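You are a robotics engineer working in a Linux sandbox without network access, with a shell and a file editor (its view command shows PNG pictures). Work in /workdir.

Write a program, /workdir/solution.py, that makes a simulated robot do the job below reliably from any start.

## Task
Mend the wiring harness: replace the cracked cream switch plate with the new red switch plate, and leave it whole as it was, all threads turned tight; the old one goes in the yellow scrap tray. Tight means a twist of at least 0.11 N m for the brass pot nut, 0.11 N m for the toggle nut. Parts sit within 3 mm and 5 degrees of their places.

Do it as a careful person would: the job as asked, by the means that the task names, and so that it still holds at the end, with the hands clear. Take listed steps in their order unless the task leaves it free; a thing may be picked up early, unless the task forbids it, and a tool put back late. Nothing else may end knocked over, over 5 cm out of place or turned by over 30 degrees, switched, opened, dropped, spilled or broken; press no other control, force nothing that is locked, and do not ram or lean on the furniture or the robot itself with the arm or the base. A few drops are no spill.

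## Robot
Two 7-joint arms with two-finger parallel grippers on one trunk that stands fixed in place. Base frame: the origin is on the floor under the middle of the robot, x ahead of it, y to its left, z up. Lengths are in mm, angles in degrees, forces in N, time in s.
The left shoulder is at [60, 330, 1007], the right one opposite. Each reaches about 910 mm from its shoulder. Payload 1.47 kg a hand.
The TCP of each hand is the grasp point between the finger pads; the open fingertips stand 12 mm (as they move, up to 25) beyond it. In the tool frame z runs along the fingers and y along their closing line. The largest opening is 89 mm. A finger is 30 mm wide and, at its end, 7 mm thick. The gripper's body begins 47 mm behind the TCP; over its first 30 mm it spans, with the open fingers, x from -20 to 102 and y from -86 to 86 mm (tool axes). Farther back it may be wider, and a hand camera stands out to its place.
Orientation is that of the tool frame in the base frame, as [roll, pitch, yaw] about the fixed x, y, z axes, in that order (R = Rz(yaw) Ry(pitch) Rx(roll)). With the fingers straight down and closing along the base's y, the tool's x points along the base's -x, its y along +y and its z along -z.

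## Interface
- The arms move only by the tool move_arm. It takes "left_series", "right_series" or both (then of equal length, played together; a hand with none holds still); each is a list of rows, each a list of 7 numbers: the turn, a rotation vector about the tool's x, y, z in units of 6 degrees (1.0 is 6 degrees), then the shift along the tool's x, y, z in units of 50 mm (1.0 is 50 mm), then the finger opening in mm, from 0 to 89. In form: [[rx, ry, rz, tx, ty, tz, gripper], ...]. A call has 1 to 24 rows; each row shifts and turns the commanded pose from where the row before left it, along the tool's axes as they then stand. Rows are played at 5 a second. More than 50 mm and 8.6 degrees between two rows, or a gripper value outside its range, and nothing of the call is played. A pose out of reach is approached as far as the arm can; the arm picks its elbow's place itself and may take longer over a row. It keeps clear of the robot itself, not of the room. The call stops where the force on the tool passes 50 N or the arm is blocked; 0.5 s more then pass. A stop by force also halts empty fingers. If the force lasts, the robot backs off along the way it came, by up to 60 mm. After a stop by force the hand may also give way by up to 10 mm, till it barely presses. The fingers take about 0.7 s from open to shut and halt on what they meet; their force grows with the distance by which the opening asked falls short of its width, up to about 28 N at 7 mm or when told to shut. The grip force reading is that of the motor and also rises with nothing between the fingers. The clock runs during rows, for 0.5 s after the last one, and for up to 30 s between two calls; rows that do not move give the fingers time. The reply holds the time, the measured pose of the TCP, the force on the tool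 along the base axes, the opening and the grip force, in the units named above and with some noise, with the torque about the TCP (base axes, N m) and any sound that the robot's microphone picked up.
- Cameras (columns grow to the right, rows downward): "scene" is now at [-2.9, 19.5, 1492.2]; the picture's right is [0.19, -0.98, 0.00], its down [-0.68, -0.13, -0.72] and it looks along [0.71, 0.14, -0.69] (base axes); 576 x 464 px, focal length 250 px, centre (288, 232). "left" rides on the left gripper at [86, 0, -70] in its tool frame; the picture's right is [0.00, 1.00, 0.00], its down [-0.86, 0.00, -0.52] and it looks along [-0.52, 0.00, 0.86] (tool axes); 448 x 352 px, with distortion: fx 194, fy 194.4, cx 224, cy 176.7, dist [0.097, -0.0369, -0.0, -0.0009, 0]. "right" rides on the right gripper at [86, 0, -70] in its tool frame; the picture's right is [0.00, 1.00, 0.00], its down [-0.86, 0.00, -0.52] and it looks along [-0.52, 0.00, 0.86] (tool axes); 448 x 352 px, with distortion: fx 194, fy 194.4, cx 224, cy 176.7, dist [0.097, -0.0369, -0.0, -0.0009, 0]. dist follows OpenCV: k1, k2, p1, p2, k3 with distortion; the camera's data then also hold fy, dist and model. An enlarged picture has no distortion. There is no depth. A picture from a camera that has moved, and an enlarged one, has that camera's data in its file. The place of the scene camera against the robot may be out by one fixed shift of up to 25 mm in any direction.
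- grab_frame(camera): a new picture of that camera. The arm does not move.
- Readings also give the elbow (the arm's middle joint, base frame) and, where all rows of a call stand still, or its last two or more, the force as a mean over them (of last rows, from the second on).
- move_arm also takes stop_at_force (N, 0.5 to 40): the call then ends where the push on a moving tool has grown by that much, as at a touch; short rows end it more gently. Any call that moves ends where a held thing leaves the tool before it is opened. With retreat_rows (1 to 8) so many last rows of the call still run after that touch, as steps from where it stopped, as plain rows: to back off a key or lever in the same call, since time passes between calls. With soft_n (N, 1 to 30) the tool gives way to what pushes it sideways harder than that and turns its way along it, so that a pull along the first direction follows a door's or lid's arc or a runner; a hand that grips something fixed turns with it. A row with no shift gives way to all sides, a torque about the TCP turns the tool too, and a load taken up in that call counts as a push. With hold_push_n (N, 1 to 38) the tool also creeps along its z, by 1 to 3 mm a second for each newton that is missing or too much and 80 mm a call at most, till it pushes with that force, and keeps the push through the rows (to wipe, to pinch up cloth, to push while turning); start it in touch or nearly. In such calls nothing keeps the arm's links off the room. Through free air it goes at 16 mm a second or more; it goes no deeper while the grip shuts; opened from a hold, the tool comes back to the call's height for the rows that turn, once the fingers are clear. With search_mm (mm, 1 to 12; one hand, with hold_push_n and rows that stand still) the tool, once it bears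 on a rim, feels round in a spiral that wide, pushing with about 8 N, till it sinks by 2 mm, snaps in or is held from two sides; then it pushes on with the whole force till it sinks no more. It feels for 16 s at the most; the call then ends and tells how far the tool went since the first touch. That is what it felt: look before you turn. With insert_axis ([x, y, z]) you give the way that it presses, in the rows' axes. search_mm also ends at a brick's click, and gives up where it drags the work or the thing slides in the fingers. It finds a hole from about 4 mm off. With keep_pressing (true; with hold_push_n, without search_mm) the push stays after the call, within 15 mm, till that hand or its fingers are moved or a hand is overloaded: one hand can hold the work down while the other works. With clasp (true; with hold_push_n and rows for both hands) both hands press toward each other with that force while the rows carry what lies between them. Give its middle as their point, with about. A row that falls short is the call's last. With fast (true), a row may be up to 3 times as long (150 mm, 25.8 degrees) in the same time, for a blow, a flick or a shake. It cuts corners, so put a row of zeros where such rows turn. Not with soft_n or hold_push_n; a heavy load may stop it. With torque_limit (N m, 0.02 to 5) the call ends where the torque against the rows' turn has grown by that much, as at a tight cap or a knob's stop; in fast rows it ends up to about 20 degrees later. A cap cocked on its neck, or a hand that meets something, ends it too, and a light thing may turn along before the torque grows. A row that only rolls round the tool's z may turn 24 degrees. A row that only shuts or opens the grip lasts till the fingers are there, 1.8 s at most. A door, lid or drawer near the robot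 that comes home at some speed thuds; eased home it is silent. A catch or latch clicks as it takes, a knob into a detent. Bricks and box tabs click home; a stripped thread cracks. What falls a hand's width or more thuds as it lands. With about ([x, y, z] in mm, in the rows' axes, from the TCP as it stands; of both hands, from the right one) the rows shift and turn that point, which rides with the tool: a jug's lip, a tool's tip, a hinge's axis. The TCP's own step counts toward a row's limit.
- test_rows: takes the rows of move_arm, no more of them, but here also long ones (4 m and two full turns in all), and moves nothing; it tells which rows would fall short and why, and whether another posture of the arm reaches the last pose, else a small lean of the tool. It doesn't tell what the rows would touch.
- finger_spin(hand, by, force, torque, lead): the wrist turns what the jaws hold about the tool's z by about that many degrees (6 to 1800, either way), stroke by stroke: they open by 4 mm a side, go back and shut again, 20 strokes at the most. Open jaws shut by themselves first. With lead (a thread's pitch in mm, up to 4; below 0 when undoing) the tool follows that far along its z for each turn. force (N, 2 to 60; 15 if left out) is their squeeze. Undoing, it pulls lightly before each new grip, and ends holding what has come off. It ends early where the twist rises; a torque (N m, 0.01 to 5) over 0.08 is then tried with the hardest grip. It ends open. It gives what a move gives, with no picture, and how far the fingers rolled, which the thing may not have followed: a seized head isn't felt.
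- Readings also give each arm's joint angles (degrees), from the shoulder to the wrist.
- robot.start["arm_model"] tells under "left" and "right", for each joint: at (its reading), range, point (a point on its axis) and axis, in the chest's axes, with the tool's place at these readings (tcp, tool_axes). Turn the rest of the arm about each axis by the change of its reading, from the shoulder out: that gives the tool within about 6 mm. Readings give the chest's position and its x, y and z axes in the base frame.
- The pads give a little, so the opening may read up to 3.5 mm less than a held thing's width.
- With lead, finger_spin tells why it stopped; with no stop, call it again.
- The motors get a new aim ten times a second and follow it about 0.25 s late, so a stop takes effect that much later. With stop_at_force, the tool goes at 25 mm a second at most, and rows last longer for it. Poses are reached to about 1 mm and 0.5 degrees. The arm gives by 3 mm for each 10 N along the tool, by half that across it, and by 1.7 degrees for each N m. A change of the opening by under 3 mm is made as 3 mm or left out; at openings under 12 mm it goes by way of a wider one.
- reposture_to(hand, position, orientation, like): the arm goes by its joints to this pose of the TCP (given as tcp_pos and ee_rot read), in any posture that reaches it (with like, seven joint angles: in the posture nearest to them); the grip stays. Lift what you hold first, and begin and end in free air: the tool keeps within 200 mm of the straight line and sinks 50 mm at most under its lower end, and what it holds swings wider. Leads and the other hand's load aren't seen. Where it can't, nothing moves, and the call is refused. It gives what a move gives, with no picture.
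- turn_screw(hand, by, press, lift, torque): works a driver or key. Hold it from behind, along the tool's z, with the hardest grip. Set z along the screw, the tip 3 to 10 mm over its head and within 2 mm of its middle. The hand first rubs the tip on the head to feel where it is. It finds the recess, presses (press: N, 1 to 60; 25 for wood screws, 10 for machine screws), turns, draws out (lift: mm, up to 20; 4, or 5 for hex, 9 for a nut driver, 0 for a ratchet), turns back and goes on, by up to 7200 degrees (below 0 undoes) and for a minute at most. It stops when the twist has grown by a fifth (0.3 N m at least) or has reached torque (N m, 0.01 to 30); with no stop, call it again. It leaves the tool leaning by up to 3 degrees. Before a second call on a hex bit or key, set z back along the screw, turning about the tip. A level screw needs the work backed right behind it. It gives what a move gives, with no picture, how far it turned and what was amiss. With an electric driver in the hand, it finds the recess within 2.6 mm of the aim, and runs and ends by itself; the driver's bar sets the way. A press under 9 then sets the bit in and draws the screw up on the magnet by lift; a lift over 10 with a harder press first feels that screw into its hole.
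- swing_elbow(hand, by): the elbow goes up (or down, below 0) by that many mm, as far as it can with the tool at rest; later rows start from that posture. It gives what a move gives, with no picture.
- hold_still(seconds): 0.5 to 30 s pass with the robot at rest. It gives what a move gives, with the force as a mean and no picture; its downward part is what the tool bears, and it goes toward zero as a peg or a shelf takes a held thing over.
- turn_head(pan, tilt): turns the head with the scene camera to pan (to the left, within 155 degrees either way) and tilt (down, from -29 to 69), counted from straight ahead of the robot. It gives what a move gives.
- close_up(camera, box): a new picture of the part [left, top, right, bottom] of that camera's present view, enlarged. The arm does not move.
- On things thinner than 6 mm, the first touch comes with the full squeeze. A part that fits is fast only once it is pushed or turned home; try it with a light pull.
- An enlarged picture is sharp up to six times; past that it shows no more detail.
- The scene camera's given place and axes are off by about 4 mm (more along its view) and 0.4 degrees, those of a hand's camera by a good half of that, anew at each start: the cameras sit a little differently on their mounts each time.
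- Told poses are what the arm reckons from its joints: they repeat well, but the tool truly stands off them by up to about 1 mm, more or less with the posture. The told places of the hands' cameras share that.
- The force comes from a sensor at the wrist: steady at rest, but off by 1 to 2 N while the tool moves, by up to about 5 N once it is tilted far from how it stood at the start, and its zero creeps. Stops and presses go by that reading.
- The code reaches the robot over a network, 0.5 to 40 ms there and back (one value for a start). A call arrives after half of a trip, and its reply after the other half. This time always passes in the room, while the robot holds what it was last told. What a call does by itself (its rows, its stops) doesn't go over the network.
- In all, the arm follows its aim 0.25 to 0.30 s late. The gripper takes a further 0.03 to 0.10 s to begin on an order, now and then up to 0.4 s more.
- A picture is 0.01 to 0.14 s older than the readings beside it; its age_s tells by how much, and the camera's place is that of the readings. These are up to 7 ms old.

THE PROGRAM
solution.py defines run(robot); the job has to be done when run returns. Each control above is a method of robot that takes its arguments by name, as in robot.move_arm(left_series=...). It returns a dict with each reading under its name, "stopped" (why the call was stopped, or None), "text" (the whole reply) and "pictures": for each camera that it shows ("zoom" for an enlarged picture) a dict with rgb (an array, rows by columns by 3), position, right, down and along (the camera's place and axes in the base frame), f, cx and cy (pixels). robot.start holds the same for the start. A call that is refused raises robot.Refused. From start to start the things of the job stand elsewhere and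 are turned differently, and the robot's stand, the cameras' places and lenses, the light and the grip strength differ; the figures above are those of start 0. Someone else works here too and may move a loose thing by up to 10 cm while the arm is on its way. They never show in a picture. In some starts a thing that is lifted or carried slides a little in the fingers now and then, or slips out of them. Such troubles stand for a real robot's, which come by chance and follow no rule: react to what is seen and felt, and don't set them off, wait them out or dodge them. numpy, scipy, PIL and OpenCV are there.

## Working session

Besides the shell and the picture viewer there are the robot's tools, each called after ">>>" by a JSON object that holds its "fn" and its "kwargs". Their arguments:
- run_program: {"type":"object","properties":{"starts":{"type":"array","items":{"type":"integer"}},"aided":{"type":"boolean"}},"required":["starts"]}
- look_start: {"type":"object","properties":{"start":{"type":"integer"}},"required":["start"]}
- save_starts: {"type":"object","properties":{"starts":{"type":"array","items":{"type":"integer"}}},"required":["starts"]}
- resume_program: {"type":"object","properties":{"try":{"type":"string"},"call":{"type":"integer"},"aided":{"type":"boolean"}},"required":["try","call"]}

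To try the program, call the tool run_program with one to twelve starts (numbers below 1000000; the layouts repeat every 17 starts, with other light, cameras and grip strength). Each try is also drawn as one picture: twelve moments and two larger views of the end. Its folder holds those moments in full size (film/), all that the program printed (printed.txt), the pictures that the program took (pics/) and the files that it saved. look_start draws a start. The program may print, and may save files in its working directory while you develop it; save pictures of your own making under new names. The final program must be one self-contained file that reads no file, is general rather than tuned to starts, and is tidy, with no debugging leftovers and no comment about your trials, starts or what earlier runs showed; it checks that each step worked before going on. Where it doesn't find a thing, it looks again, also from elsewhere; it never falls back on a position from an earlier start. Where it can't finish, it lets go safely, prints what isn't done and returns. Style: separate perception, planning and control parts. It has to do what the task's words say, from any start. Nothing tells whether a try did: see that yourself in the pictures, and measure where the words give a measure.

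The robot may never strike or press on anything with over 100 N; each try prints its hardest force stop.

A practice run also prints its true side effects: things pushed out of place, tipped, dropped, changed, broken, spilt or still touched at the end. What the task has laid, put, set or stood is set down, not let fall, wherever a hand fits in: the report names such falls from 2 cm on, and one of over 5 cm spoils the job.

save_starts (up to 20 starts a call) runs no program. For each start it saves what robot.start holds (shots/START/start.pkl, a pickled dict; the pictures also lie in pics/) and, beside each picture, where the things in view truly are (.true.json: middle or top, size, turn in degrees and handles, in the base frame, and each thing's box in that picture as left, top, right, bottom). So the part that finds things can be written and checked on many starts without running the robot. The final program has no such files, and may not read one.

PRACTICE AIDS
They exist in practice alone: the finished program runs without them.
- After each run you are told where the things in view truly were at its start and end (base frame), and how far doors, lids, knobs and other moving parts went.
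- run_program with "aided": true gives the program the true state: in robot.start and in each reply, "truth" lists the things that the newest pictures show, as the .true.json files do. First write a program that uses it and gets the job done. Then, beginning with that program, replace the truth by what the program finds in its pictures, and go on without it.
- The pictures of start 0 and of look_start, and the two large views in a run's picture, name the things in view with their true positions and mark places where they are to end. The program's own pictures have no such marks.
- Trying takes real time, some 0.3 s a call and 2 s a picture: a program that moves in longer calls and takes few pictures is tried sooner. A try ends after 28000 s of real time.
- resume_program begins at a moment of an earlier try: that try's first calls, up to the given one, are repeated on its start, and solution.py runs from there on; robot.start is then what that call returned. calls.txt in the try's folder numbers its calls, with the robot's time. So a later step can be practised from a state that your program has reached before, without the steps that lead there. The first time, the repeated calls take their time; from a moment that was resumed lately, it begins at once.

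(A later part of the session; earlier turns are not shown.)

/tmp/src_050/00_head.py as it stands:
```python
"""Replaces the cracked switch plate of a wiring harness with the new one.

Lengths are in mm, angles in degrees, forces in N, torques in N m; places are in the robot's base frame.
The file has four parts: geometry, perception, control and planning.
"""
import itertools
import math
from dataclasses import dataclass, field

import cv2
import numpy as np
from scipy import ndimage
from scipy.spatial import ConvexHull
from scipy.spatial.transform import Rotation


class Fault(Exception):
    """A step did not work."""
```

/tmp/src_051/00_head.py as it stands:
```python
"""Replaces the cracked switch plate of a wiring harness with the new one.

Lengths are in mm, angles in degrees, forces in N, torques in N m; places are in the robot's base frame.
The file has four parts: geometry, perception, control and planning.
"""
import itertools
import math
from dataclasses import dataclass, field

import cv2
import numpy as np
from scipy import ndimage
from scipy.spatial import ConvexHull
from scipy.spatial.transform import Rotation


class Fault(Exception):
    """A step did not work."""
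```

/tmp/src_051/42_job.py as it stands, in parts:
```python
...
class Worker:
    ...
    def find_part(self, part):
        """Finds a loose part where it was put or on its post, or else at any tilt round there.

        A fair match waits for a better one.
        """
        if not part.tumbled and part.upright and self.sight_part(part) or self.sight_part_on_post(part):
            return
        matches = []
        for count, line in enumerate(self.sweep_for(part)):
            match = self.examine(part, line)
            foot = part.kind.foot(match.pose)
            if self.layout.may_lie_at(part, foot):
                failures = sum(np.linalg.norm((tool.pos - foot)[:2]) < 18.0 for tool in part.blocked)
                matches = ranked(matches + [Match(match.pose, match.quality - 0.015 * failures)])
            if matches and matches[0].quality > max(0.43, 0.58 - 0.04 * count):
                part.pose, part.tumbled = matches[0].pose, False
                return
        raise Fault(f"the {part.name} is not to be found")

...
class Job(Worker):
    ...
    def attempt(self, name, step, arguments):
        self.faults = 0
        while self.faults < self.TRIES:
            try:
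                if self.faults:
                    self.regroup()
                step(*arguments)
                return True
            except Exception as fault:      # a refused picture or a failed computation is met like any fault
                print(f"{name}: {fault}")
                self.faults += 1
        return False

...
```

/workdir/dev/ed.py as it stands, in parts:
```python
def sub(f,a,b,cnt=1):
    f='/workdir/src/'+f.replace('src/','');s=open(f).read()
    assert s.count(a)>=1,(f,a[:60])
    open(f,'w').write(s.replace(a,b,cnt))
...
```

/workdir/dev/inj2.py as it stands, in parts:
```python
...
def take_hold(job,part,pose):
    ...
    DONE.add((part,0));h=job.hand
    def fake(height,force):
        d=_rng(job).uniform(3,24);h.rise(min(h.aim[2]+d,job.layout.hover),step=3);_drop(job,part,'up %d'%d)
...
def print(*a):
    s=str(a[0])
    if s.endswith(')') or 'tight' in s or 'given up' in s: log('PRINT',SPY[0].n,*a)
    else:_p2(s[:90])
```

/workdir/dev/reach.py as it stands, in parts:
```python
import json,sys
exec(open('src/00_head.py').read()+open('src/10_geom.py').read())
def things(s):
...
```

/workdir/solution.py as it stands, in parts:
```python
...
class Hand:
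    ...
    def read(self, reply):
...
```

```bash
cd /workdir; cat > /tmp/e.py <<'EOF'
exec(open('/workdir/dev/ed.py').read())
sub('00_head.py','''    """A step did not work."""
''','''    """A step did not work."""


class Lost(Fault):
    """A wide search found nothing, so there is little to gain from many more."""
''')
sub('42_job.py','raise Fault(f"the {part.name} is not to be found")','raise Lost(f"the {part.name} is not to be found")')
sub('42_job.py','                self.faults += 1\n','                self.faults += 4 if isinstance(fault, Lost) else 1\n')
EOF
python3 /tmp/e.py; sed -i 's/def fake(height,force)/def fake(height)/' dev/inj2.py; dev/build.sh final; python3 dev/lint.py; awk 'length>120' solution.py; wc -l solution.py; grep -n "open(\|import \|print(" solution.py; diff /tmp/solution_047.py solution.py | grep -c '^[<>]'; sed -n '/^class Job/,/def set_aside/p' solution.py
```

```text
unused []
move 858 undefined ['ROW_TURN', 'ROW_SHIFT'] unused []
travel 880 undefined ['ROW_SHIFT'] unused []
rise 904 undefined ['ROW_SHIFT'] unused []
roll_by 950 undefined ['ROW_ROLL'] unused []
unknowns 676 undefined ['shift', 'level'] unused []
poses 679 undefined ['unknowns', 'views'] unused []
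2032 solution.py
6:import itertools
7:import math
8:from dataclasses import dataclass, field
10:import cv2
11:import numpy as np
12:from scipy import ndimage
13:from scipy.spatial import ConvexHull
14:from scipy.spatial.transform import Rotation
1749:        print("Not done: " + "; ".join(name for name, _, _ in steps) if steps else "Done.")
1760:                print(f"{name}: {fault}")
1934:            print(f"{part.name}: tight with {driver.run_down():.2f} N m")
165
class Job(Worker):
    """The steps of the job. Each can be begun again from wherever a fault has left things."""

    TRIES = 10

    def __init__(self, robot):
        super().__init__(robot)
        self.faults = 0     # in the step at hand

    def steps(self):
        layout = self.layout
        steps = [("find the things", self.get_bearings, ())]
        steps += [(f"take off a {part.name}", self.take_off, (part,)) for part in layout.parts]
        steps += [("lay the old plate in the tray", self.scrap_old_plate, ())]
        steps += [("fit the new plate", self.fit_new_plate, ())]
        steps += [(f"put back a {part.name}", self.put_back, (part,))
                  for part in layout.washers + layout.nuts + layout.knobs]
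        return steps

    def run(self):
        steps = self.steps()
        while steps and self.attempt(*steps[0]):
            steps.pop(0)
        self.attempt("withdraw", self.withdraw, ())
        print("Not done: " + "; ".join(name for name, _, _ in steps) if steps else "Done.")

    def attempt(self, name, step, arguments):
        self.faults = 0
        while self.faults < self.TRIES:
            try:
                if self.faults:
                    self.regroup()
                step(*arguments)
                return True
            except Exception as fault:      # a refused picture or a failed computation is met like any fault
                print(f"{name}: {fault}")
                self.faults += 4 if isinstance(fault, Lost) else 1
        return False

    def regroup(self):
        """After a fault: frees the fingers unless they carry something that comes along freely, and goes up."""
        hand, load = self.hand, self.load
        if load and (hand.set_fingers(0.0) < load.width / 2 or not hand.comes_up(self.clear_level(hand))):
            load.pose, load.tumbled = hand.pose.carrying(self.grip), True
            self.load = None
        if hand:
            if not self.load:
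                hand.set_fingers(hand.opening + 8.0)
            self.clear_height(hand)

    def withdraw(self):
        if self.hand:
            self.regroup()
            if self.load:
                try:
                    self.set_aside()
                except Fault:
                    self.hand.descend(self.layout.bench)
                    self.let_go()
            self.stand_by(self.hand)

    # --- small parts ---

    def carry(self, load, grip):
        load.fitted, load.blocked = False, []
        self.load, self.grip, self.first_grip = load, grip, grip
        self.lean = max(round(lean_of(self.hand.aim_axes)), 0.0)

    def take_hold(self, part, pose):
        """Notes that the fingers have a part, which they have centred between them, and lifts it clear."""
        tool = self.hand.pose
        axes = pose.axes if pose.tilt > 10.0 else yawed(heading_of(tool.axes))
        middle = tool.place(tool.local(part.kind.middle(pose)) * [1, 0, 1])
        self.carry(part, Pose(middle - part.kind.height / 2 * axes[:, 2], axes).seen_from(tool))
        self.hand.lift(self.clear_level(self.hand))

    def pick(self, part, pose, tool, opening):
        """Takes a part by its sides, with the fingertips just over what it lies on or leans against.

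        After each failure a shallower grip is risked: if it does not hold, it shakes the part into another place.
        """
        hand, shortfall = self.hand, 0.8 + 0.7 * len(part.blocked)
        part.blocked.append(tool)
        self.go(at(tool.pos, min(hand.aim[2], tool.pos[2] + 37.0)), tool.axes, opening, exact=True)
        if hand.descend(tool.pos[2] - 3.5):
            if (part.kind.middle(pose) - hand.tip) @ hand.axes[:, 2] > shortfall:
                raise Fault(f"the fingers do not get down round the {part.name}")
            if hand.pos[2] - tool.pos[2] < 2.8:
                pose = pose.raised(hand.pos[2] - tool.pos[2])
            hand.rise(hand.aim[2] + 0.9)
        hand.grip(part.width)
        self.take_hold(part, pose)

    def pick_loose(self, part):
        """Takes a loose part upright. One that lies tilted, far off or on its post is first set down anew."""
        layout = self.layout
        for _ in range(6):
            self.find_part(part)
            if layout.is_on_post(part):
                seat = at(part.pose.pos, layout.seat(part)[2])
                self.use(layout.side_for(seat))
                self.go_near(at(seat, layout.hover), layout.along_holder(self.hand.side), part.post_opening)
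                self.pull_off(part, seat)
            else:
                tool = layout.way_round(self.hand.side, part)
                self.pick(part, part.pose, tool, part.opening)
                lean = round(lean_of(tool.axes))
                if part.upright and not lean and abs(self.grip.pos[0]) < 9.0:
                    return
                if lean == TIP_OVER_FROM:
                    self.lean = TIP_OVER_TO
            self.set_aside()
        raise Fault(f"the {part.name} does not come to lie upright")

    def grip_knob(self, knob):
        hand, seat = self.hand, self.layout.seat(knob)
        hand.travel(at(seat, hand.aim[2]), exact=True)
        if hand.rise(seat[2] + 2.0 + tip_length(knob.width), step=4.0, stop_at_force=4.0):
            raise Fault("the fingers do not get down round the knob")
        hand.grip(knob.width)

    def pull_off(self, part, seat):
        """Takes a part off the post over which the hand stands."""
        hand = self.hand
        if part.kind is KNOB:
            self.grip_knob(part)
            hand.rise(hand.aim[2] + 6.0, step=3.0)
            self.take_hold(part, Pose(seat + 6.0 * UP))
        elif part.kind is WASHER:
            tool = Pose(seat + tip_length(part.post_opening) * UP, hand.aim_axes)
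            self.pick(part, Pose(seat), tool, part.post_opening)
        else:
            NutDriver(hand, part.kind, seat, -1).undo(NutDriver.THREAD if part.fitted else 0.0)
            self.take_hold(part, Pose(self.layout.thread_start(part)))

    def take_off(self, part):
        layout = self.layout
        if part.fitted:
            self.use(layout.side_for(layout.seat(part)))
            self.sight_post(part.post, part.post_opening)
            self.pull_off(part, layout.seat(part))
        elif self.load is not part:
            self.pick_loose(part)
        self.set_aside()
        if not self.sight_part(part):
            raise Fault(f"the {part.name} does not lie where it was put")

    def set_aside(self):
```

```bash
cd /workdir; cp solution.py /tmp/solution_052.py; cp -r src /tmp/src_052
```

```text
(no output)
```

>>> {"fn": "run_program", "kwargs": {"starts": [59,65,66,67,68,69,70,72,73,91,139,145]}}

```text
start 59: the program ran to its end; ended at 1173 s after 775 calls; force stops 0; side effects: none; picture: runs/052_start59/film.png
truly, at the start (base frame, mm): new red switch plate middle [641.0, -113.0, 916.0], turned -101.0 degrees; black dress washer middle [540.0, -110.0, 946.0], turned -90.0 degrees; black dress washer middle [540.0, -164.0, 946.0], turned -90.0 degrees; brass pot nut middle [540.0, -110.0, 951.0], turned -90.0 degrees; dome knob middle [540.0, -110.0, 964.0], turned -90.0 degrees; brass pot nut middle [540.0, -164.0, 951.0], turned -90.0 degrees; dome knob middle [540.0, -164.0, 964.0], turned -90.0 degrees; toggle nut middle [540.0, -54.0, 947.0], turned -90.0 degrees; cracked cream switch plate middle [540.0, -110.0, 943.0], turned -90.0 degrees; scrap top [613.0, 74.0, 904.0], turned -83.0 degrees; yellow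 scrap tray middle [613.0, 74.0, 912.0], turned -83.0 degrees; harness holder middle [540.0, -110.0, 935.0], turned -90.0 degrees; peg board middle [602.0, -288.0, 910.0], turned -90.0 degrees
truly, at the end (base frame, mm): new red switch plate middle [538.0, -111.0, 943.0], turned -90.0 degrees; black dress washer middle [538.0, -111.0, 946.0], turned -91.0 degrees; black dress washer middle [538.0, -165.0, 946.0], turned -90.0 degrees; brass pot nut middle [538.0, -111.0, 951.0], turned -80.0 degrees; dome knob middle [538.0, -111.0, 964.0], turned -90.0 degrees; brass pot nut middle [537.0, -165.0, 951.0], turned -39.0 degrees; dome knob middle [537.0, -165.0, 964.0], turned -90.0 degrees; cracked cream switch plate middle [612.0, 69.0, 905.0], turned 9.0 degrees; scrap top [613.0, 72.0, 904.0], turned -83.0 degrees; peg board middle [602.0, -288.0, 910.0], turned -90.0 degrees; harness holder middle [538.0, -111.0, 935.0], turned -90.0 degrees
truly, parts that move: cleaner lid turns from 0 (shut) to 105 (open) degrees: -0 at the start, -0 to -0 on the way, -0 at the end
brass pot nut: tight with 0.24 N m
put back a brass pot nut: the fingers closed to 0.0 mm where 17 mm were expected
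brass pot nut: tight with 0.24 N m
toggle nut: tight with 0.20 N m
Done.

start 65: the program ran to its end; ended at 1539 s after 947 calls; force stops 0; side effects: none; picture: runs/052_start65/film.png
truly, at the start (base frame, mm): new red switch plate middle [709.0, -159.0, 916.0], turned -93.0 degrees; black dress washer middle [590.0, -160.0, 946.0], turned -90.0 degrees; black dress washer middle [590.0, -214.0, 946.0], turned -90.0 degrees; dome knob middle [590.0, -160.0, 964.0], turned -90.0 degrees; dome knob middle [590.0, -214.0, 964.0], turned -90.0 degrees; toggle nut middle [590.0, -104.0, 947.0], turned -90.0 degrees; cracked cream switch plate middle [590.0, -160.0, 943.0], turned -90.0 degrees; scrap top [681.0, 30.0, 904.0], turned -91.0 degrees; harness holder middle [590.0, -160.0, 935.0], turned -90.0 degrees
truly, at the end (base frame, mm): new red switch plate middle [590.0, -160.0, 943.0], turned -91.0 degrees; black dress washer middle [589.0, -161.0, 946.0], turned -45.0 degrees; black dress washer middle [589.0, -214.0, 946.0], turned -106.0 degrees; brass pot nut middle [590.0, -160.0, 951.0], turned -42.0 degrees; dome knob middle [590.0, -160.0, 964.0], turned -90.0 degrees; dome knob middle [589.0, -214.0, 964.0], turned -90.0 degrees; toggle nut middle [590.0, -104.0, 947.0], turned -131.0 degrees; cracked cream switch plate middle [682.0, 31.0, 905.0], turned -1.0 degrees; scrap top [681.0, 30.0, 904.0], turned -91.0 degrees
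truly, parts that move: buffing wheel turns from 0 (shut) to 360 (open) degrees: 0 at the start, 0 to 0 on the way, 0 at the end
put back a washer: it slipped out of the fingers
brass pot nut: tight with 0.20 N m
put back a brass pot nut: it slipped out of the fingers
brass pot nut: tight with 0.22 N m
put back a toggle nut: it slipped out of the fingers
put back a toggle nut: the fingers do not get down round the toggle nut
toggle nut: tight with 0.24 N m
Done.

start 66: the program ran to its end; ended at 1232 s after 782 calls; force stops 0; side effects: none; picture: runs/052_start66/film.png
truly, at the start (base frame, mm): new red switch plate middle [611.0, 51.0, 916.0], turned -93.0 degrees; black dress washer middle [490.0, 40.0, 946.0], turned -90.0 degrees; black dress washer middle [490.0, -14.0, 946.0], turned -90.0 degrees; brass pot nut middle [490.0, 40.0, 951.0], turned -90.0 degrees; dome knob middle [490.0, 40.0, 964.0], turned -90.0 degrees; brass pot nut middle [490.0, -14.0, 951.0], turned -90.0 degrees; dome knob middle [490.0, -14.0, 964.0], turned -90.0 degrees; toggle nut middle [490.0, 96.0, 947.0], turned -90.0 degrees; cracked cream switch plate middle [490.0, 40.0, 943.0], turned -90.0 degrees; scrap top [548.0, 230.0, 904.0], turned -100.0 degrees; harness holder middle [490.0, 40.0, 935.0], turned -90.0 degrees; yellow scrap tray middle [548.0, 230.0, 912.0], turned -100.0 degrees; peg board middle [552.0, -138.0, 910.0], turned -90.0 degrees; plate rest middle [637.0, 49.0, 907.0], turned -93.0 degrees
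truly, at the end (base frame, mm): new red switch plate middle [488.0, 40.0, 943.0], turned -90.0 degrees; black dress washer middle [488.0, 40.0, 946.0], turned -88.0 degrees; black dress washer middle [488.0, -14.0, 946.0], turned -133.0 degrees; brass pot nut middle [488.0, 40.0, 951.0], turned -88.0 degrees; dome knob middle [488.0, 40.0, 964.0], turned -90.0 degrees; brass pot nut middle [488.0, -14.0, 951.0], turned -91.0 degrees; dome knob middle [488.0, -14.0, 964.0], turned -90.0 degrees; toggle nut middle [488.0, 96.0, 947.0], turned -89.0 degrees; cracked cream switch plate middle [550.0, 230.0, 905.0], turned -10.0 degrees; scrap top [548.0, 230.0, 904.0], turned -100.0 degrees; yellow scrap tray middle [548.0, 230.0, 912.0], turned -100.0 degrees; peg board middle [552.0, -138.0, 910.0], turned -90.0 degrees
take off a washer: it slipped out of the fingers
take off a washer: the fingers do not get down round the washer
brass pot nut: tight with 0.23 N m
brass pot nut: tight with 0.20 N m
toggle nut: tight with 0.27 N m
Done.

start 67: the program ran to its end; ended at 1252 s after 803 calls; force stops 0; side effects: none; picture: runs/052_start67/film.png
truly, at the start (base frame, mm): new red switch plate middle [584.0, -115.0, 916.0], turned -90.0 degrees; black dress washer middle [490.0, -110.0, 946.0], turned -90.0 degrees; black dress washer middle [490.0, -164.0, 946.0], turned -90.0 degrees; brass pot nut middle [490.0, -110.0, 951.0], turned -90.0 degrees; dome knob middle [490.0, -110.0, 964.0], turned -90.0 degrees; brass pot nut middle [490.0, -164.0, 951.0], turned -90.0 degrees; dome knob middle [490.0, -164.0, 964.0], turned -90.0 degrees; toggle nut middle [490.0, -54.0, 947.0], turned -90.0 degrees; cracked cream switch plate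 middle [490.0, -110.0, 943.0], turned -90.0 degrees; scrap top [554.0, 76.0, 904.0], turned -85.0 degrees; peg board middle [552.0, -288.0, 910.0], turned -90.0 degrees; harness holder middle [490.0, -110.0, 935.0], turned -90.0 degrees; yellow scrap tray middle [554.0, 76.0, 912.0], turned -85.0 degrees; plate rest middle [610.0, -115.0, 907.0], turned -90.0 degrees
truly, at the end (base frame, mm): new red switch plate middle [488.0, -112.0, 943.0], turned -90.0 degrees; black dress washer middle [488.0, -111.0, 946.0], turned -90.0 degrees; black dress washer middle [488.0, -166.0, 946.0], turned -93.0 degrees; brass pot nut middle [488.0, -112.0, 951.0], turned -105.0 degrees; dome knob middle [488.0, -112.0, 964.0], turned -104.0 degrees; brass pot nut middle [488.0, -166.0, 951.0], turned -96.0 degrees; dome knob middle [488.0, -166.0, 964.0], turned 164.0 degrees; toggle nut middle [488.0, -56.0, 947.0], turned -135.0 degrees; cracked cream switch plate middle [553.0, 75.0, 905.0], turned 4.0 degrees; scrap top [554.0, 76.0, 904.0], turned -85.0 degrees; peg board middle [552.0, -288.0, 910.0], turned -90.0 degrees; harness holder middle [488.0, -112.0, 935.0], turned -90.0 degrees
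truly, parts that move: cleaner start key slides from 0 (shut) to 2 (open) mm: -0 at the start, -0 to -0 on the way, -0 at the end
brass pot nut: tight with 0.22 N m
brass pot nut: tight with 0.21 N m
toggle nut: tight with 0.24 N m
put back a knob: it slipped out of the fingers
Done.

start 68: the program ran to its end; ended at 1176 s after 767 calls; force stops 0; side effects: none; picture: runs/052_start68/film.png
truly, at the start (base frame, mm): new red switch plate middle [706.0, 0.0, 916.0], turned -79.0 degrees; black dress washer middle [590.0, -10.0, 946.0], turned -90.0 degrees; black dress washer middle [590.0, -64.0, 946.0], turned -90.0 degrees; dome knob middle [590.0, -10.0, 964.0], turned -90.0 degrees; dome knob middle [590.0, -64.0, 964.0], turned -90.0 degrees; toggle nut middle [590.0, 46.0, 947.0], turned -90.0 degrees; cracked cream switch plate middle [590.0, -10.0, 943.0], turned -90.0 degrees; scrap top [636.0, 183.0, 904.0], turned -88.0 degrees; yellow scrap tray middle [636.0, 183.0, 912.0], turned -88.0 degrees; harness holder middle [590.0, -10.0, 935.0], turned -90.0 degrees
truly, at the end (base frame, mm): new red switch plate middle [590.0, -11.0, 943.0], turned -90.0 degrees; black dress washer middle [590.0, -12.0, 946.0], turned -89.0 degrees; brass pot nut middle [590.0, -11.0, 951.0], turned -89.0 degrees; dome knob middle [590.0, -11.0, 964.0], turned -90.0 degrees; dome knob middle [590.0, -65.0, 964.0], turned -90.0 degrees; toggle nut middle [590.0, 45.0, 947.0], turned -86.0 degrees; cracked cream switch plate middle [636.0, 186.0, 905.0], turned 2.0 degrees; scrap top [636.0, 184.0, 904.0], turned -88.0 degrees
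truly, parts that move: buffing wheel turns from 0 (shut) to 360 (open) degrees: 0 at the start, 0 to 0 on the way, 0 at the end; cleaner lid turns from 0 (shut) to 105 (open) degrees: -0 at the start, -0 to -0 on the way, -0 at the end
brass pot nut: tight with 0.20 N m
brass pot nut: tight with 0.19 N m
toggle nut: tight with 0.22 N m
Done.

start 69: the program ran to its end; ended at 1165 s after 747 calls; force stops 0; side effects: none; picture: runs/052_start69/film.png
truly, at the start (base frame, mm): new red switch plate middle [553.0, -14.0, 916.0], turned -85.0 degrees; black dress washer middle [440.0, -10.0, 946.0], turned -90.0 degrees; black dress washer middle [440.0, -64.0, 946.0], turned -90.0 degrees; dome knob middle [440.0, -10.0, 964.0], turned -90.0 degrees; brass pot nut middle [440.0, -64.0, 951.0], turned -90.0 degrees; dome knob middle [440.0, -64.0, 964.0], turned -90.0 degrees; toggle nut middle [440.0, 46.0, 947.0], turned -90.0 degrees; cracked cream switch plate middle [440.0, -10.0, 943.0], turned -90.0 degrees; scrap top [529.0, 167.0, 904.0], turned -83.0 degrees; harness holder middle [440.0, -10.0, 935.0], turned -90.0 degrees; yellow scrap tray middle [529.0, 167.0, 912.0], turned -83.0 degrees; plate rest middle [579.0, -12.0, 907.0], turned -85.0 degrees; peg board middle [502.0, -188.0, 910.0], turned -90.0 degrees; dull control plate middle [690.0, 80.0, 901.0], turned -95.0 degrees
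truly, at the end (base frame, mm): new red switch plate middle [441.0, -8.0, 943.0], turned -90.0 degrees; black dress washer middle [440.0, -8.0, 946.0], turned -92.0 degrees; black dress washer middle [441.0, -62.0, 946.0], turned -149.0 degrees; brass pot nut middle [440.0, -8.0, 951.0], turned -87.0 degrees; dome knob middle [440.0, -8.0, 964.0], turned -90.0 degrees; brass pot nut middle [440.0, -62.0, 951.0], turned -89.0 degrees; dome knob middle [440.0, -62.0, 964.0], turned -90.0 degrees; toggle nut middle [440.0, 48.0, 947.0], turned -86.0 degrees; cracked cream switch plate middle [531.0, 166.0, 905.0], turned 9.0 degrees; scrap top [529.0, 167.0, 904.0], turned -83.0 degrees; peg board middle [502.0, -188.0, 910.0], turned -90.0 degrees; yellow scrap tray middle [529.0, 167.0, 912.0], turned -83.0 degrees
truly, parts that move: buffer power key slides from 0 (shut) to 2 (open) mm: -0 at the start, -0 to -0 on the way, -0 at the end; cleaner lid turns from 0 (shut) to 105 (open) degrees: -0 at the start, -0 to -0 on the way, -0 at the end
brass pot nut: tight with 0.21 N m
brass pot nut: tight with 0.19 N m
toggle nut: tight with 0.23 N m
Done.

start 70: the program ran to its end; ended at 1173 s after 770 calls; force stops 0; side effects: none; picture: runs/052_start70/film.png
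truly, at the start (base frame, mm): new red switch plate middle [648.0, -107.0, 916.0], turned -97.0 degrees; black dress washer middle [540.0, -110.0, 946.0], turned -90.0 degrees; black dress washer middle [540.0, -164.0, 946.0], turned -90.0 degrees; brass pot nut middle [540.0, -110.0, 951.0], turned -90.0 degrees; dome knob middle [540.0, -110.0, 964.0], turned -90.0 degrees; brass pot nut middle [540.0, -164.0, 951.0], turned -90.0 degrees; dome knob middle [540.0, -164.0, 964.0], turned -90.0 degrees; toggle nut middle [540.0, -54.0, 947.0], turned -90.0 degrees; cracked cream switch plate middle [540.0, -110.0, 943.0], turned -90.0 degrees; scrap top [600.0, 82.0, 904.0], turned -87.0 degrees; yellow scrap tray middle [600.0, 82.0, 912.0], turned -87.0 degrees; harness holder middle [540.0, -110.0, 935.0], turned -90.0 degrees; peg board middle [602.0, -288.0, 910.0], turned -90.0 degrees; plate rest middle [674.0, -110.0, 907.0], turned -97.0 degrees
truly, at the end (base frame, mm): new red switch plate middle [536.0, -113.0, 943.0], turned -90.0 degrees; black dress washer middle [536.0, -114.0, 946.0], turned -90.0 degrees; black dress washer middle [536.0, -168.0, 946.0], turned -91.0 degrees; brass pot nut middle [536.0, -114.0, 951.0], turned 3.0 degrees; dome knob middle [536.0, -114.0, 964.0], turned -90.0 degrees; brass pot nut middle [535.0, -168.0, 951.0], turned -134.0 degrees; dome knob middle [535.0, -168.0, 964.0], turned -71.0 degrees; toggle nut middle [536.0, -58.0, 947.0], turned -86.0 degrees; cracked cream switch plate middle [598.0, 81.0, 905.0], turned 4.0 degrees; scrap top [600.0, 82.0, 904.0], turned -87.0 degrees; peg board middle [602.0, -288.0, 910.0], turned -90.0 degrees; harness holder middle [536.0, -114.0, 935.0], turned -90.0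 degrees
take off a toggle nut: the bench is not bare there
brass pot nut: tight with 0.20 N m
put back a brass pot nut: the fingers do not get down round the brass pot nut
brass pot nut: tight with 0.20 N m
toggle nut: tight with 0.23 N m
Done.

start 72: the program ran to its end; ended at 1155 s after 767 calls; force stops 0; side effects: none; picture: runs/052_start72/film.png
truly, at the start (base frame, mm): new red switch plate middle [590.0, -75.0, 916.0], turned -78.0 degrees; black dress washer middle [490.0, -60.0, 946.0], turned -90.0 degrees; black dress washer middle [490.0, -114.0, 946.0], turned -90.0 degrees; dome knob middle [490.0, -60.0, 964.0], turned -90.0 degrees; dome knob middle [490.0, -114.0, 964.0], turned -90.0 degrees; toggle nut middle [490.0, -4.0, 947.0], turned -90.0 degrees; cracked cream switch plate middle [490.0, -60.0, 943.0], turned -90.0 degrees; scrap top [536.0, 127.0, 904.0], turned -77.0 degrees; harness holder middle [490.0, -60.0, 935.0], turned -90.0 degrees; peg board middle [552.0, -238.0, 910.0], turned -90.0 degrees; yellow scrap tray middle [536.0, 127.0, 912.0], turned -77.0 degrees; plate rest middle [616.0, -69.0, 907.0], turned -78.0 degrees
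truly, at the end (base frame, mm): new red switch plate middle [488.0, -63.0, 943.0], turned -90.0 degrees; black dress washer middle [488.0, -62.0, 946.0], turned -91.0 degrees; black dress washer middle [489.0, -117.0, 946.0], turned -91.0 degrees; brass pot nut middle [488.0, -62.0, 951.0], turned -86.0 degrees; dome knob middle [488.0, -62.0, 964.0], turned -92.0 degrees; dome knob middle [488.0, -116.0, 964.0], turned -90.0 degrees; toggle nut middle [488.0, -6.0, 947.0], turned -85.0 degrees; cracked cream switch plate middle [536.0, 125.0, 905.0], turned 13.0 degrees; scrap top [536.0, 127.0, 904.0], turned -77.0 degrees; peg board middle [552.0, -238.0, 910.0], turned -90.0 degrees; yellow scrap tray middle [536.0, 127.0, 912.0], turned -77.0 degrees
truly, parts that move: buffer power key slides from 0 (shut) to 2 (open) mm: -0 at the start, -0 to -0 on the way, -0 at the end; cleaner start key slides from 0 (shut) to 2 (open) mm: -0 at the start, -0 to -0 on the way, -0 at the end; cleaner lid turns from 0 (shut) to 105 (open) degrees: -0 at the start, -0 to -0 on the way, -0 at the end; buffing wheel turns from 0 (shut) to 360 (open) degrees: 0 at the start, 0 to 0 on the way, 0 at the end
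brass pot nut: tight with 0.16 N m
brass pot nut: tight with 0.18 N m
toggle nut: tight with 0.22 N m
Done.

start 73: the program ran to its end; ended at 1107 s after 722 calls; force stops 0; side effects: none; picture: runs/052_start73/film.png
truly, at the start (base frame, mm): new red switch plate middle [656.0, -102.0, 916.0], turned -100.0 degrees; black dress washer middle [540.0, -110.0, 946.0], turned -90.0 degrees; black dress washer middle [540.0, -164.0, 946.0], turned -90.0 degrees; brass pot nut middle [540.0, -110.0, 951.0], turned -90.0 degrees; dome knob middle [540.0, -110.0, 964.0], turned -90.0 degrees; brass pot nut middle [540.0, -164.0, 951.0], turned -90.0 degrees; dome knob middle [540.0, -164.0, 964.0], turned -90.0 degrees; toggle nut middle [540.0, -54.0, 947.0], turned -90.0 degrees; cracked cream switch plate middle [540.0, -110.0, 943.0], turned -90.0 degrees; scrap top [598.0, 76.0, 904.0], turned -104.0 degrees; peg board middle [602.0, -288.0, 910.0], turned -90.0 degrees; harness holder middle [540.0, -110.0, 935.0], turned -90.0 degrees; yellow scrap tray middle [598.0, 76.0, 912.0], turned -104.0 degrees; plate rest middle [681.0, -106.0, 907.0], turned -100.0 degrees
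truly, at the end (base frame, mm): new red switch plate middle [537.0, -112.0, 943.0], turned -91.0 degrees; black dress washer middle [537.0, -112.0, 946.0], turned -91.0 degrees; black dress washer middle [537.0, -166.0, 946.0], turned -91.0 degrees; brass pot nut middle [537.0, -112.0, 951.0], turned -90.0 degrees; dome knob middle [537.0, -112.0, 964.0], turned -90.0 degrees; brass pot nut middle [536.0, -166.0, 951.0], turned -35.0 degrees; dome knob middle [536.0, -166.0, 964.0], turned -90.0 degrees; toggle nut middle [537.0, -56.0, 947.0], turned -85.0 degrees; cracked cream switch plate middle [596.0, 76.0, 905.0], turned -13.0 degrees; scrap top [598.0, 76.0, 904.0], turned -104.0 degrees; peg board middle [602.0, -288.0, 910.0], turned -90.0 degrees; harness holder middle [537.0, -112.0, 935.0], turned -90.0 degrees
truly, parts that move: cleaner start key slides from 0 (shut) to 2 (open) mm: -0 at the start, -0 to -0 on the way, -0 at the end
brass pot nut: tight with 0.19 N m
brass pot nut: tight with 0.21 N m
toggle nut: tight with 0.23 N m
Done.

start 91: the program ran to its end; ended at 1210 s after 802 calls; force stops 0; side effects: none; picture: runs/052_start91/film.png
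truly, at the start (base frame, mm): new red switch plate middle [744.0, -71.0, 916.0], turned -83.0 degrees; black dress washer middle [640.0, -60.0, 946.0], turned -90.0 degrees; black dress washer middle [640.0, -114.0, 946.0], turned -90.0 degrees; dome knob middle [640.0, -60.0, 964.0], turned -90.0 degrees; dome knob middle [640.0, -114.0, 964.0], turned -90.0 degrees; toggle nut middle [640.0, -4.0, 947.0], turned -90.0 degrees; cracked cream switch plate middle [640.0, -60.0, 943.0], turned -90.0 degrees; scrap top [702.0, 116.0, 904.0], turned -90.0 degrees
truly, at the end (base frame, mm): new red switch plate middle [640.0, -61.0, 943.0], turned -91.0 degrees; black dress washer middle [640.0, -61.0, 946.0], turned -91.0 degrees; black dress washer middle [640.0, -115.0, 946.0], turned -92.0 degrees; brass pot nut middle [640.0, -61.0, 951.0], turned -85.0 degrees; dome knob middle [640.0, -61.0, 964.0], turned -90.0 degrees; dome knob middle [640.0, -115.0, 964.0], turned -90.0 degrees; toggle nut middle [640.0, -5.0, 947.0], turned -85.0 degrees; cracked cream switch plate middle [702.0, 116.0, 905.0], turned 180.0 degrees; scrap top [702.0, 116.0, 904.0], turned -90.0 degrees
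truly, parts that move: buffing wheel turns from 0 (shut) to 360 (open) degrees: 0 at the start, 0 to 0 on the way, 0 at the end
brass pot nut: tight with 0.15 N m
brass pot nut: tight with 0.16 N m
toggle nut: tight with 0.22 N m
Done.

start 139: the program ran to its end; ended at 1171 s after 763 calls; force stops 0; side effects: none; picture: runs/052_start139/film.png
truly, at the start (base frame, mm): new red switch plate middle [708.0, 18.0, 916.0], turned -94.0 degrees; black dress washer middle [590.0, -10.0, 946.0], turned -90.0 degrees; black dress washer middle [590.0, -64.0, 946.0], turned -90.0 degrees; dome knob middle [590.0, -10.0, 964.0], turned -90.0 degrees; dome knob middle [590.0, -64.0, 964.0], turned -90.0 degrees; toggle nut middle [590.0, 46.0, 947.0], turned -90.0 degrees; cracked cream switch plate middle [590.0, -10.0, 943.0], turned -90.0 degrees; scrap top [664.0, 187.0, 904.0], turned -84.0 degrees; harness holder middle [590.0, -10.0, 935.0], turned -90.0 degrees; peg board middle [652.0, -188.0, 910.0], turned -90.0 degrees; yellow scrap tray middle [664.0, 187.0, 912.0], turned -84.0 degrees
truly, at the end (base frame, mm): new red switch plate middle [588.0, -10.0, 943.0], turned -90.0 degrees; black dress washer middle [588.0, -10.0, 946.0], turned -106.0 degrees; brass pot nut middle [588.0, -10.0, 951.0], turned -90.0 degrees; dome knob middle [588.0, -10.0, 964.0], turned -82.0 degrees; dome knob middle [588.0, -64.0, 964.0], turned -90.0 degrees; toggle nut middle [588.0, 46.0, 947.0], turned -88.0 degrees; cracked cream switch plate middle [666.0, 189.0, 905.0], turned 6.0 degrees; scrap top [664.0, 188.0, 904.0], turned -84.0 degrees
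truly, parts that move: buffing wheel turns from 0 (shut) to 360 (open) degrees: 0 at the start, 0 to 0 on the way, 0 at the end; cleaner lid turns from 0 (shut) to 105 (open) degrees: -0 at the start, -0 to -0 on the way, -0 at the end
brass pot nut: tight with 0.20 N m
brass pot nut: tight with 0.21 N m
toggle nut: tight with 0.24 N m
Done.

start 145: the program ran to its end; ended at 1235 s after 826 calls; force stops 0; side effects: none; picture: runs/052_start145/film.png
truly, at the start (base frame, mm): new red switch plate middle [726.0, -8.0, 916.0], turned -94.0 degrees; black dress washer middle [640.0, -10.0, 946.0], turned -90.0 degrees; black dress washer middle [640.0, -64.0, 946.0], turned -90.0 degrees; dome knob middle [640.0, -10.0, 964.0], turned -90.0 degrees; dome knob middle [640.0, -64.0, 964.0], turned -90.0 degrees; toggle nut middle [640.0, 46.0, 947.0], turned -90.0 degrees; cracked cream switch plate middle [640.0, -10.0, 943.0], turned -90.0 degrees; scrap top [683.0, 174.0, 904.0], turned -84.0 degrees; harness holder middle [640.0, -10.0, 935.0], turned -90.0 degrees; yellow scrap tray middle [683.0, 174.0, 912.0], turned -84.0 degrees
truly, at the end (base frame, mm): new red switch plate middle [639.0, -11.0, 943.0], turned -90.0 degrees; black dress washer middle [639.0, -11.0, 946.0], turned -91.0 degrees; brass pot nut middle [639.0, -11.0, 951.0], turned -87.0 degrees; dome knob middle [639.0, -11.0, 964.0], turned -90.0 degrees; dome knob middle [639.0, -65.0, 964.0], turned -90.0 degrees; toggle nut middle [638.0, 45.0, 947.0], turned 165.0 degrees; cracked cream switch plate middle [681.0, 175.0, 905.0], turned 6.0 degrees; scrap top [683.0, 174.0, 904.0], turned -84.0 degrees
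truly, parts that move: buffing wheel turns from 0 (shut) to 360 (open) degrees: 0 at the start, 0 to 0 on the way, 0 at the end
brass pot nut: tight with 0.16 N m
brass pot nut: tight with 0.17 N m
toggle nut: tight with 0.23 N m
Done.
```

View /workdir/runs/052_start65/film.png

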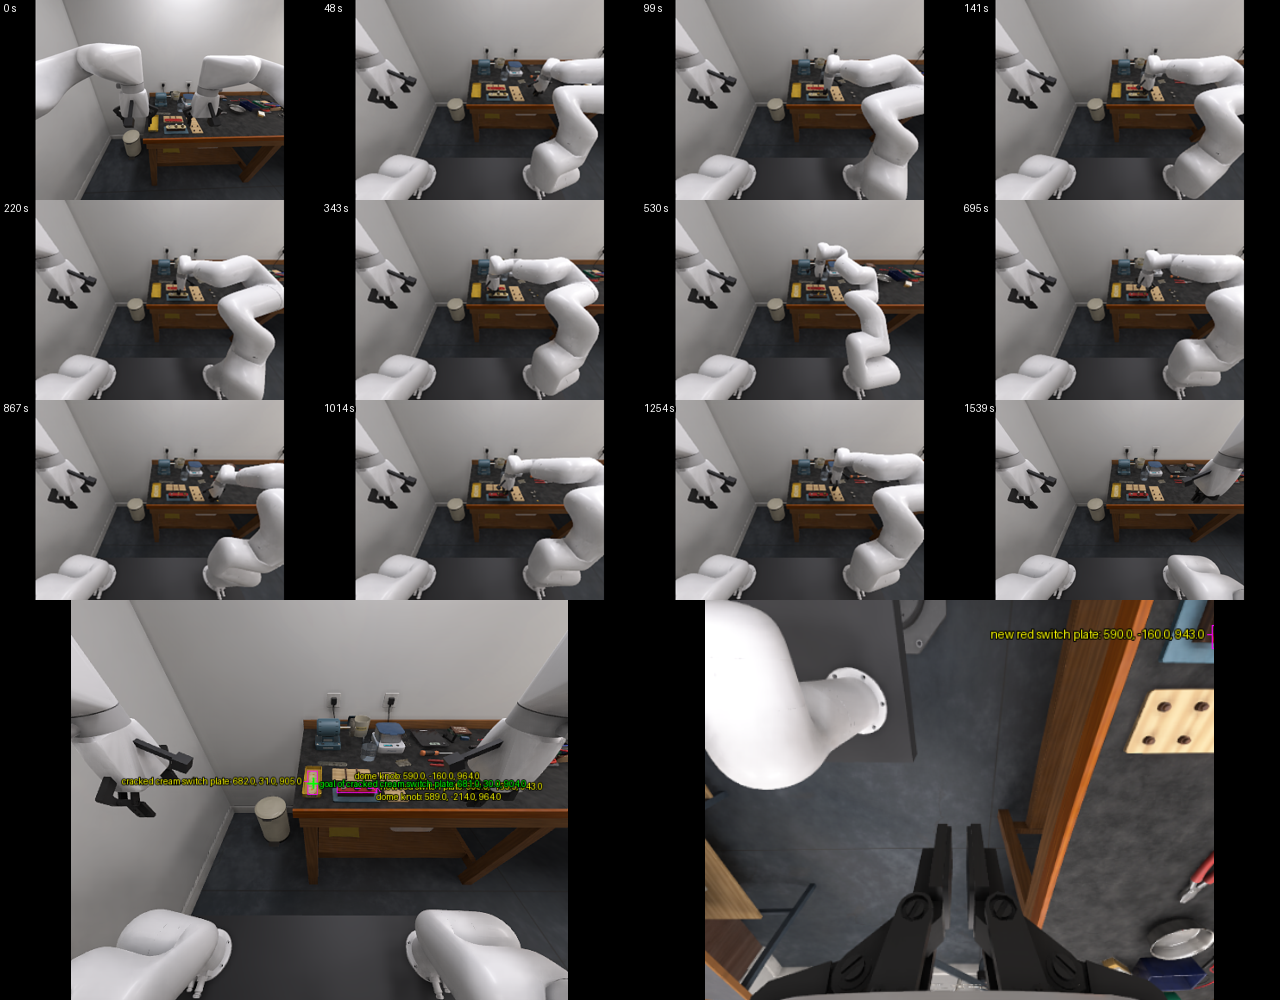

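View /workdir/runs/052_start59/film.png

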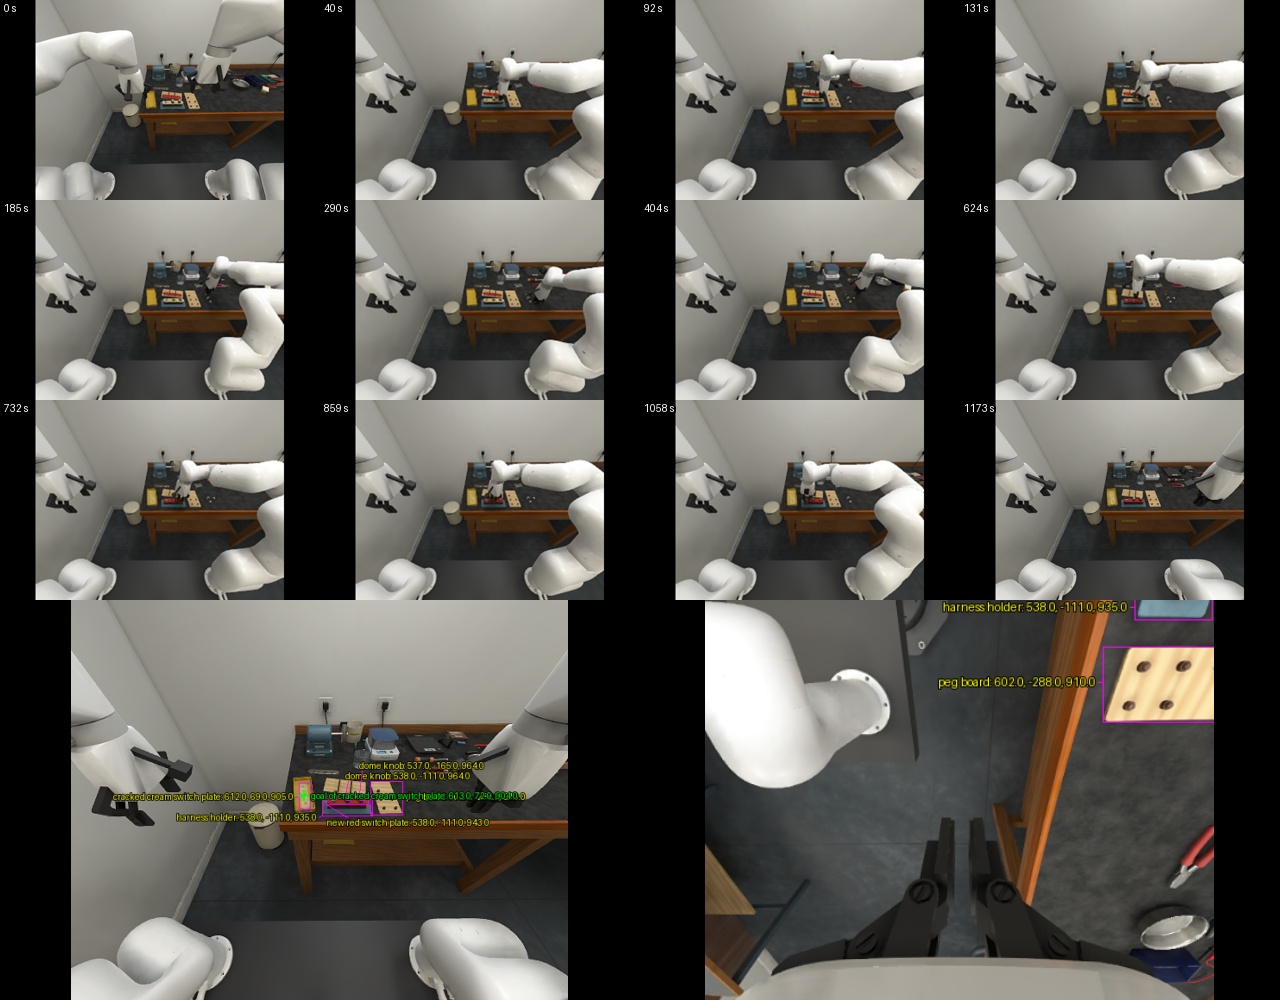

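```bash
cd /workdir; ls runs/052_start59 runs/052_start59/film; ls runs/052_start59/pics | tail -8; tail -5 runs/052_start59/calls.txt
```

```text
runs/052_start59:
calls.txt
film
film.png
pics
printed.txt
solution.py

runs/052_start59/film:
00_0s.png
01_40s.png
02_92s.png
03_131s.png
04_185s.png
05_290s.png
06_404s.png
07_624s.png
08_732s.png
09_859s.png
10_1058s.png
11_1173s.png
766_zoom.json
766_zoom.png
778_zoom.json
778_zoom.png
800_zoom.json
800_zoom.png
812_zoom.json
812_zoom.png
771 1167.2 s move_arm
772 1168.1 s move_arm
773 1169.1 s move_arm
774 1170.5 s move_arm
775 1173.0 s move_arm
```

```bash
cd /workdir; cmp solution.py /tmp/solution_052.py && echo same; ls runs | tail -14; ls runs/052_start59/pics | grep png | tail -12; tail -15 runs/052_start59/printed.txt
```

```text
same
051_start6
051_start9
052_start139
052_start145
052_start59
052_start65
052_start66
052_start67
052_start68
052_start69
052_start70
052_start72
052_start73
052_start91
546_zoom.png
559_zoom.png
563_zoom.png
566_zoom.png
568_zoom.png
583_zoom.png
656_zoom.png
668_zoom.png
766_zoom.png
778_zoom.png
800_zoom.png
812_zoom.png
brass pot nut: tight with 0.24 N m
put back a brass pot nut: the fingers closed to 0.0 mm where 17 mm were expected
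brass pot nut: tight with 0.24 N m
toggle nut: tight with 0.20 N m
Done.
```

View /workdir/runs/052_start59/pics/812_zoom.png

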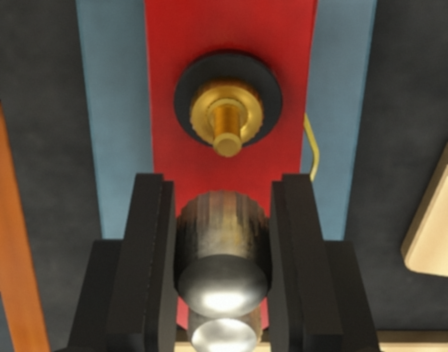

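View /workdir/runs/052_start59/pics/778_zoom.png

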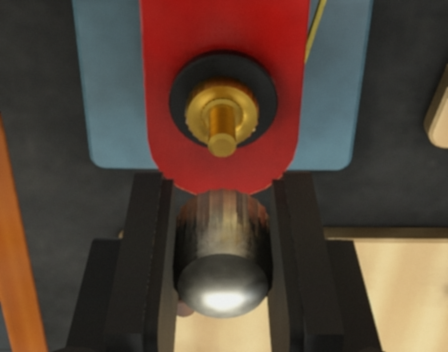

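```bash
cd /workdir; ls runs/052_start59 runs/052_start59/film; tail -25 runs/052_start59/calls.txt | cut -c1-170; grep -n -i "spin\|torque" runs/052_start59/calls.txt | tail -8 | cut -c1-200
```

```text
runs/052_start59:
calls.txt
film
film.png
pics
printed.txt
solution.py

runs/052_start59/film:
00_0s.png
01_40s.png
02_92s.png
03_131s.png
04_185s.png
05_290s.png
06_404s.png
07_624s.png
08_732s.png
09_859s.png
10_1058s.png
11_1173s.png
751 1140.9 s move_arm
752 1143.2 s move_arm
753 1143.3 s close_up
754 1144.6 s move_arm
755 1145.3 s reposture_to
756 1146.7 s move_arm
757 1147.6 s move_arm
758 1148.6 s move_arm
759 1149.5 s move_arm
760 1153.0 s move_arm
761 1154.0 s move_arm
762 1155.2 s move_arm
763 1156.1 s move_arm
764 1157.1 s move_arm
765 1157.8 s reposture_to
766 1158.8 s move_arm
767 1159.5 s move_arm
768 1162.2 s move_arm
769 1165.6 s move_arm
770 1166.3 s reposture_to
771 1167.2 s move_arm
772 1168.1 s move_arm
773 1169.1 s move_arm
774 1170.5 s move_arm
775 1173.0 s move_arm
```

```bash
cd /workdir; python3 -c "
from PIL import Image
im=Image.open('runs/052_start59/film.png'); print(im.size)
im2=Image.open('runs/052_start59/film/11_1173s.png'); print(im2.size)
"; ls runs/052_start59/pics | grep png | tr '\n' ' '
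```

```text
(1280, 1000)
(640, 400)
000_left.png 000_right.png 000_scene.png 001_left.png 002_right.png 007_zoom.png 009_zoom.png 012_zoom.png 015_zoom.png 024_zoom.png 027_zoom.png 046_zoom.png 051_zoom.png 070_zoom.png 075_zoom.png 147_zoom.png 151_zoom.png 218_zoom.png 222_zoom.png 286_zoom.png 291_zoom.png 311_zoom.png 315_zoom.png 335_zoom.png 339_zoom.png 344_zoom.png 356_zoom.png 366_zoom.png 368_zoom.png 371_zoom.png 383_zoom.png 387_zoom.png 401_zoom.png 405_zoom.png 417_zoom.png 434_zoom.png 447_zoom.png 460_zoom.png 473_zoom.png 546_zoom.png 559_zoom.png 563_zoom.png 566_zoom.png 568_zoom.png 583_zoom.png 656_zoom.png 668_zoom.png 766_zoom.png 778_zoom.png 800_zoom.png 812_zoom.png 
```

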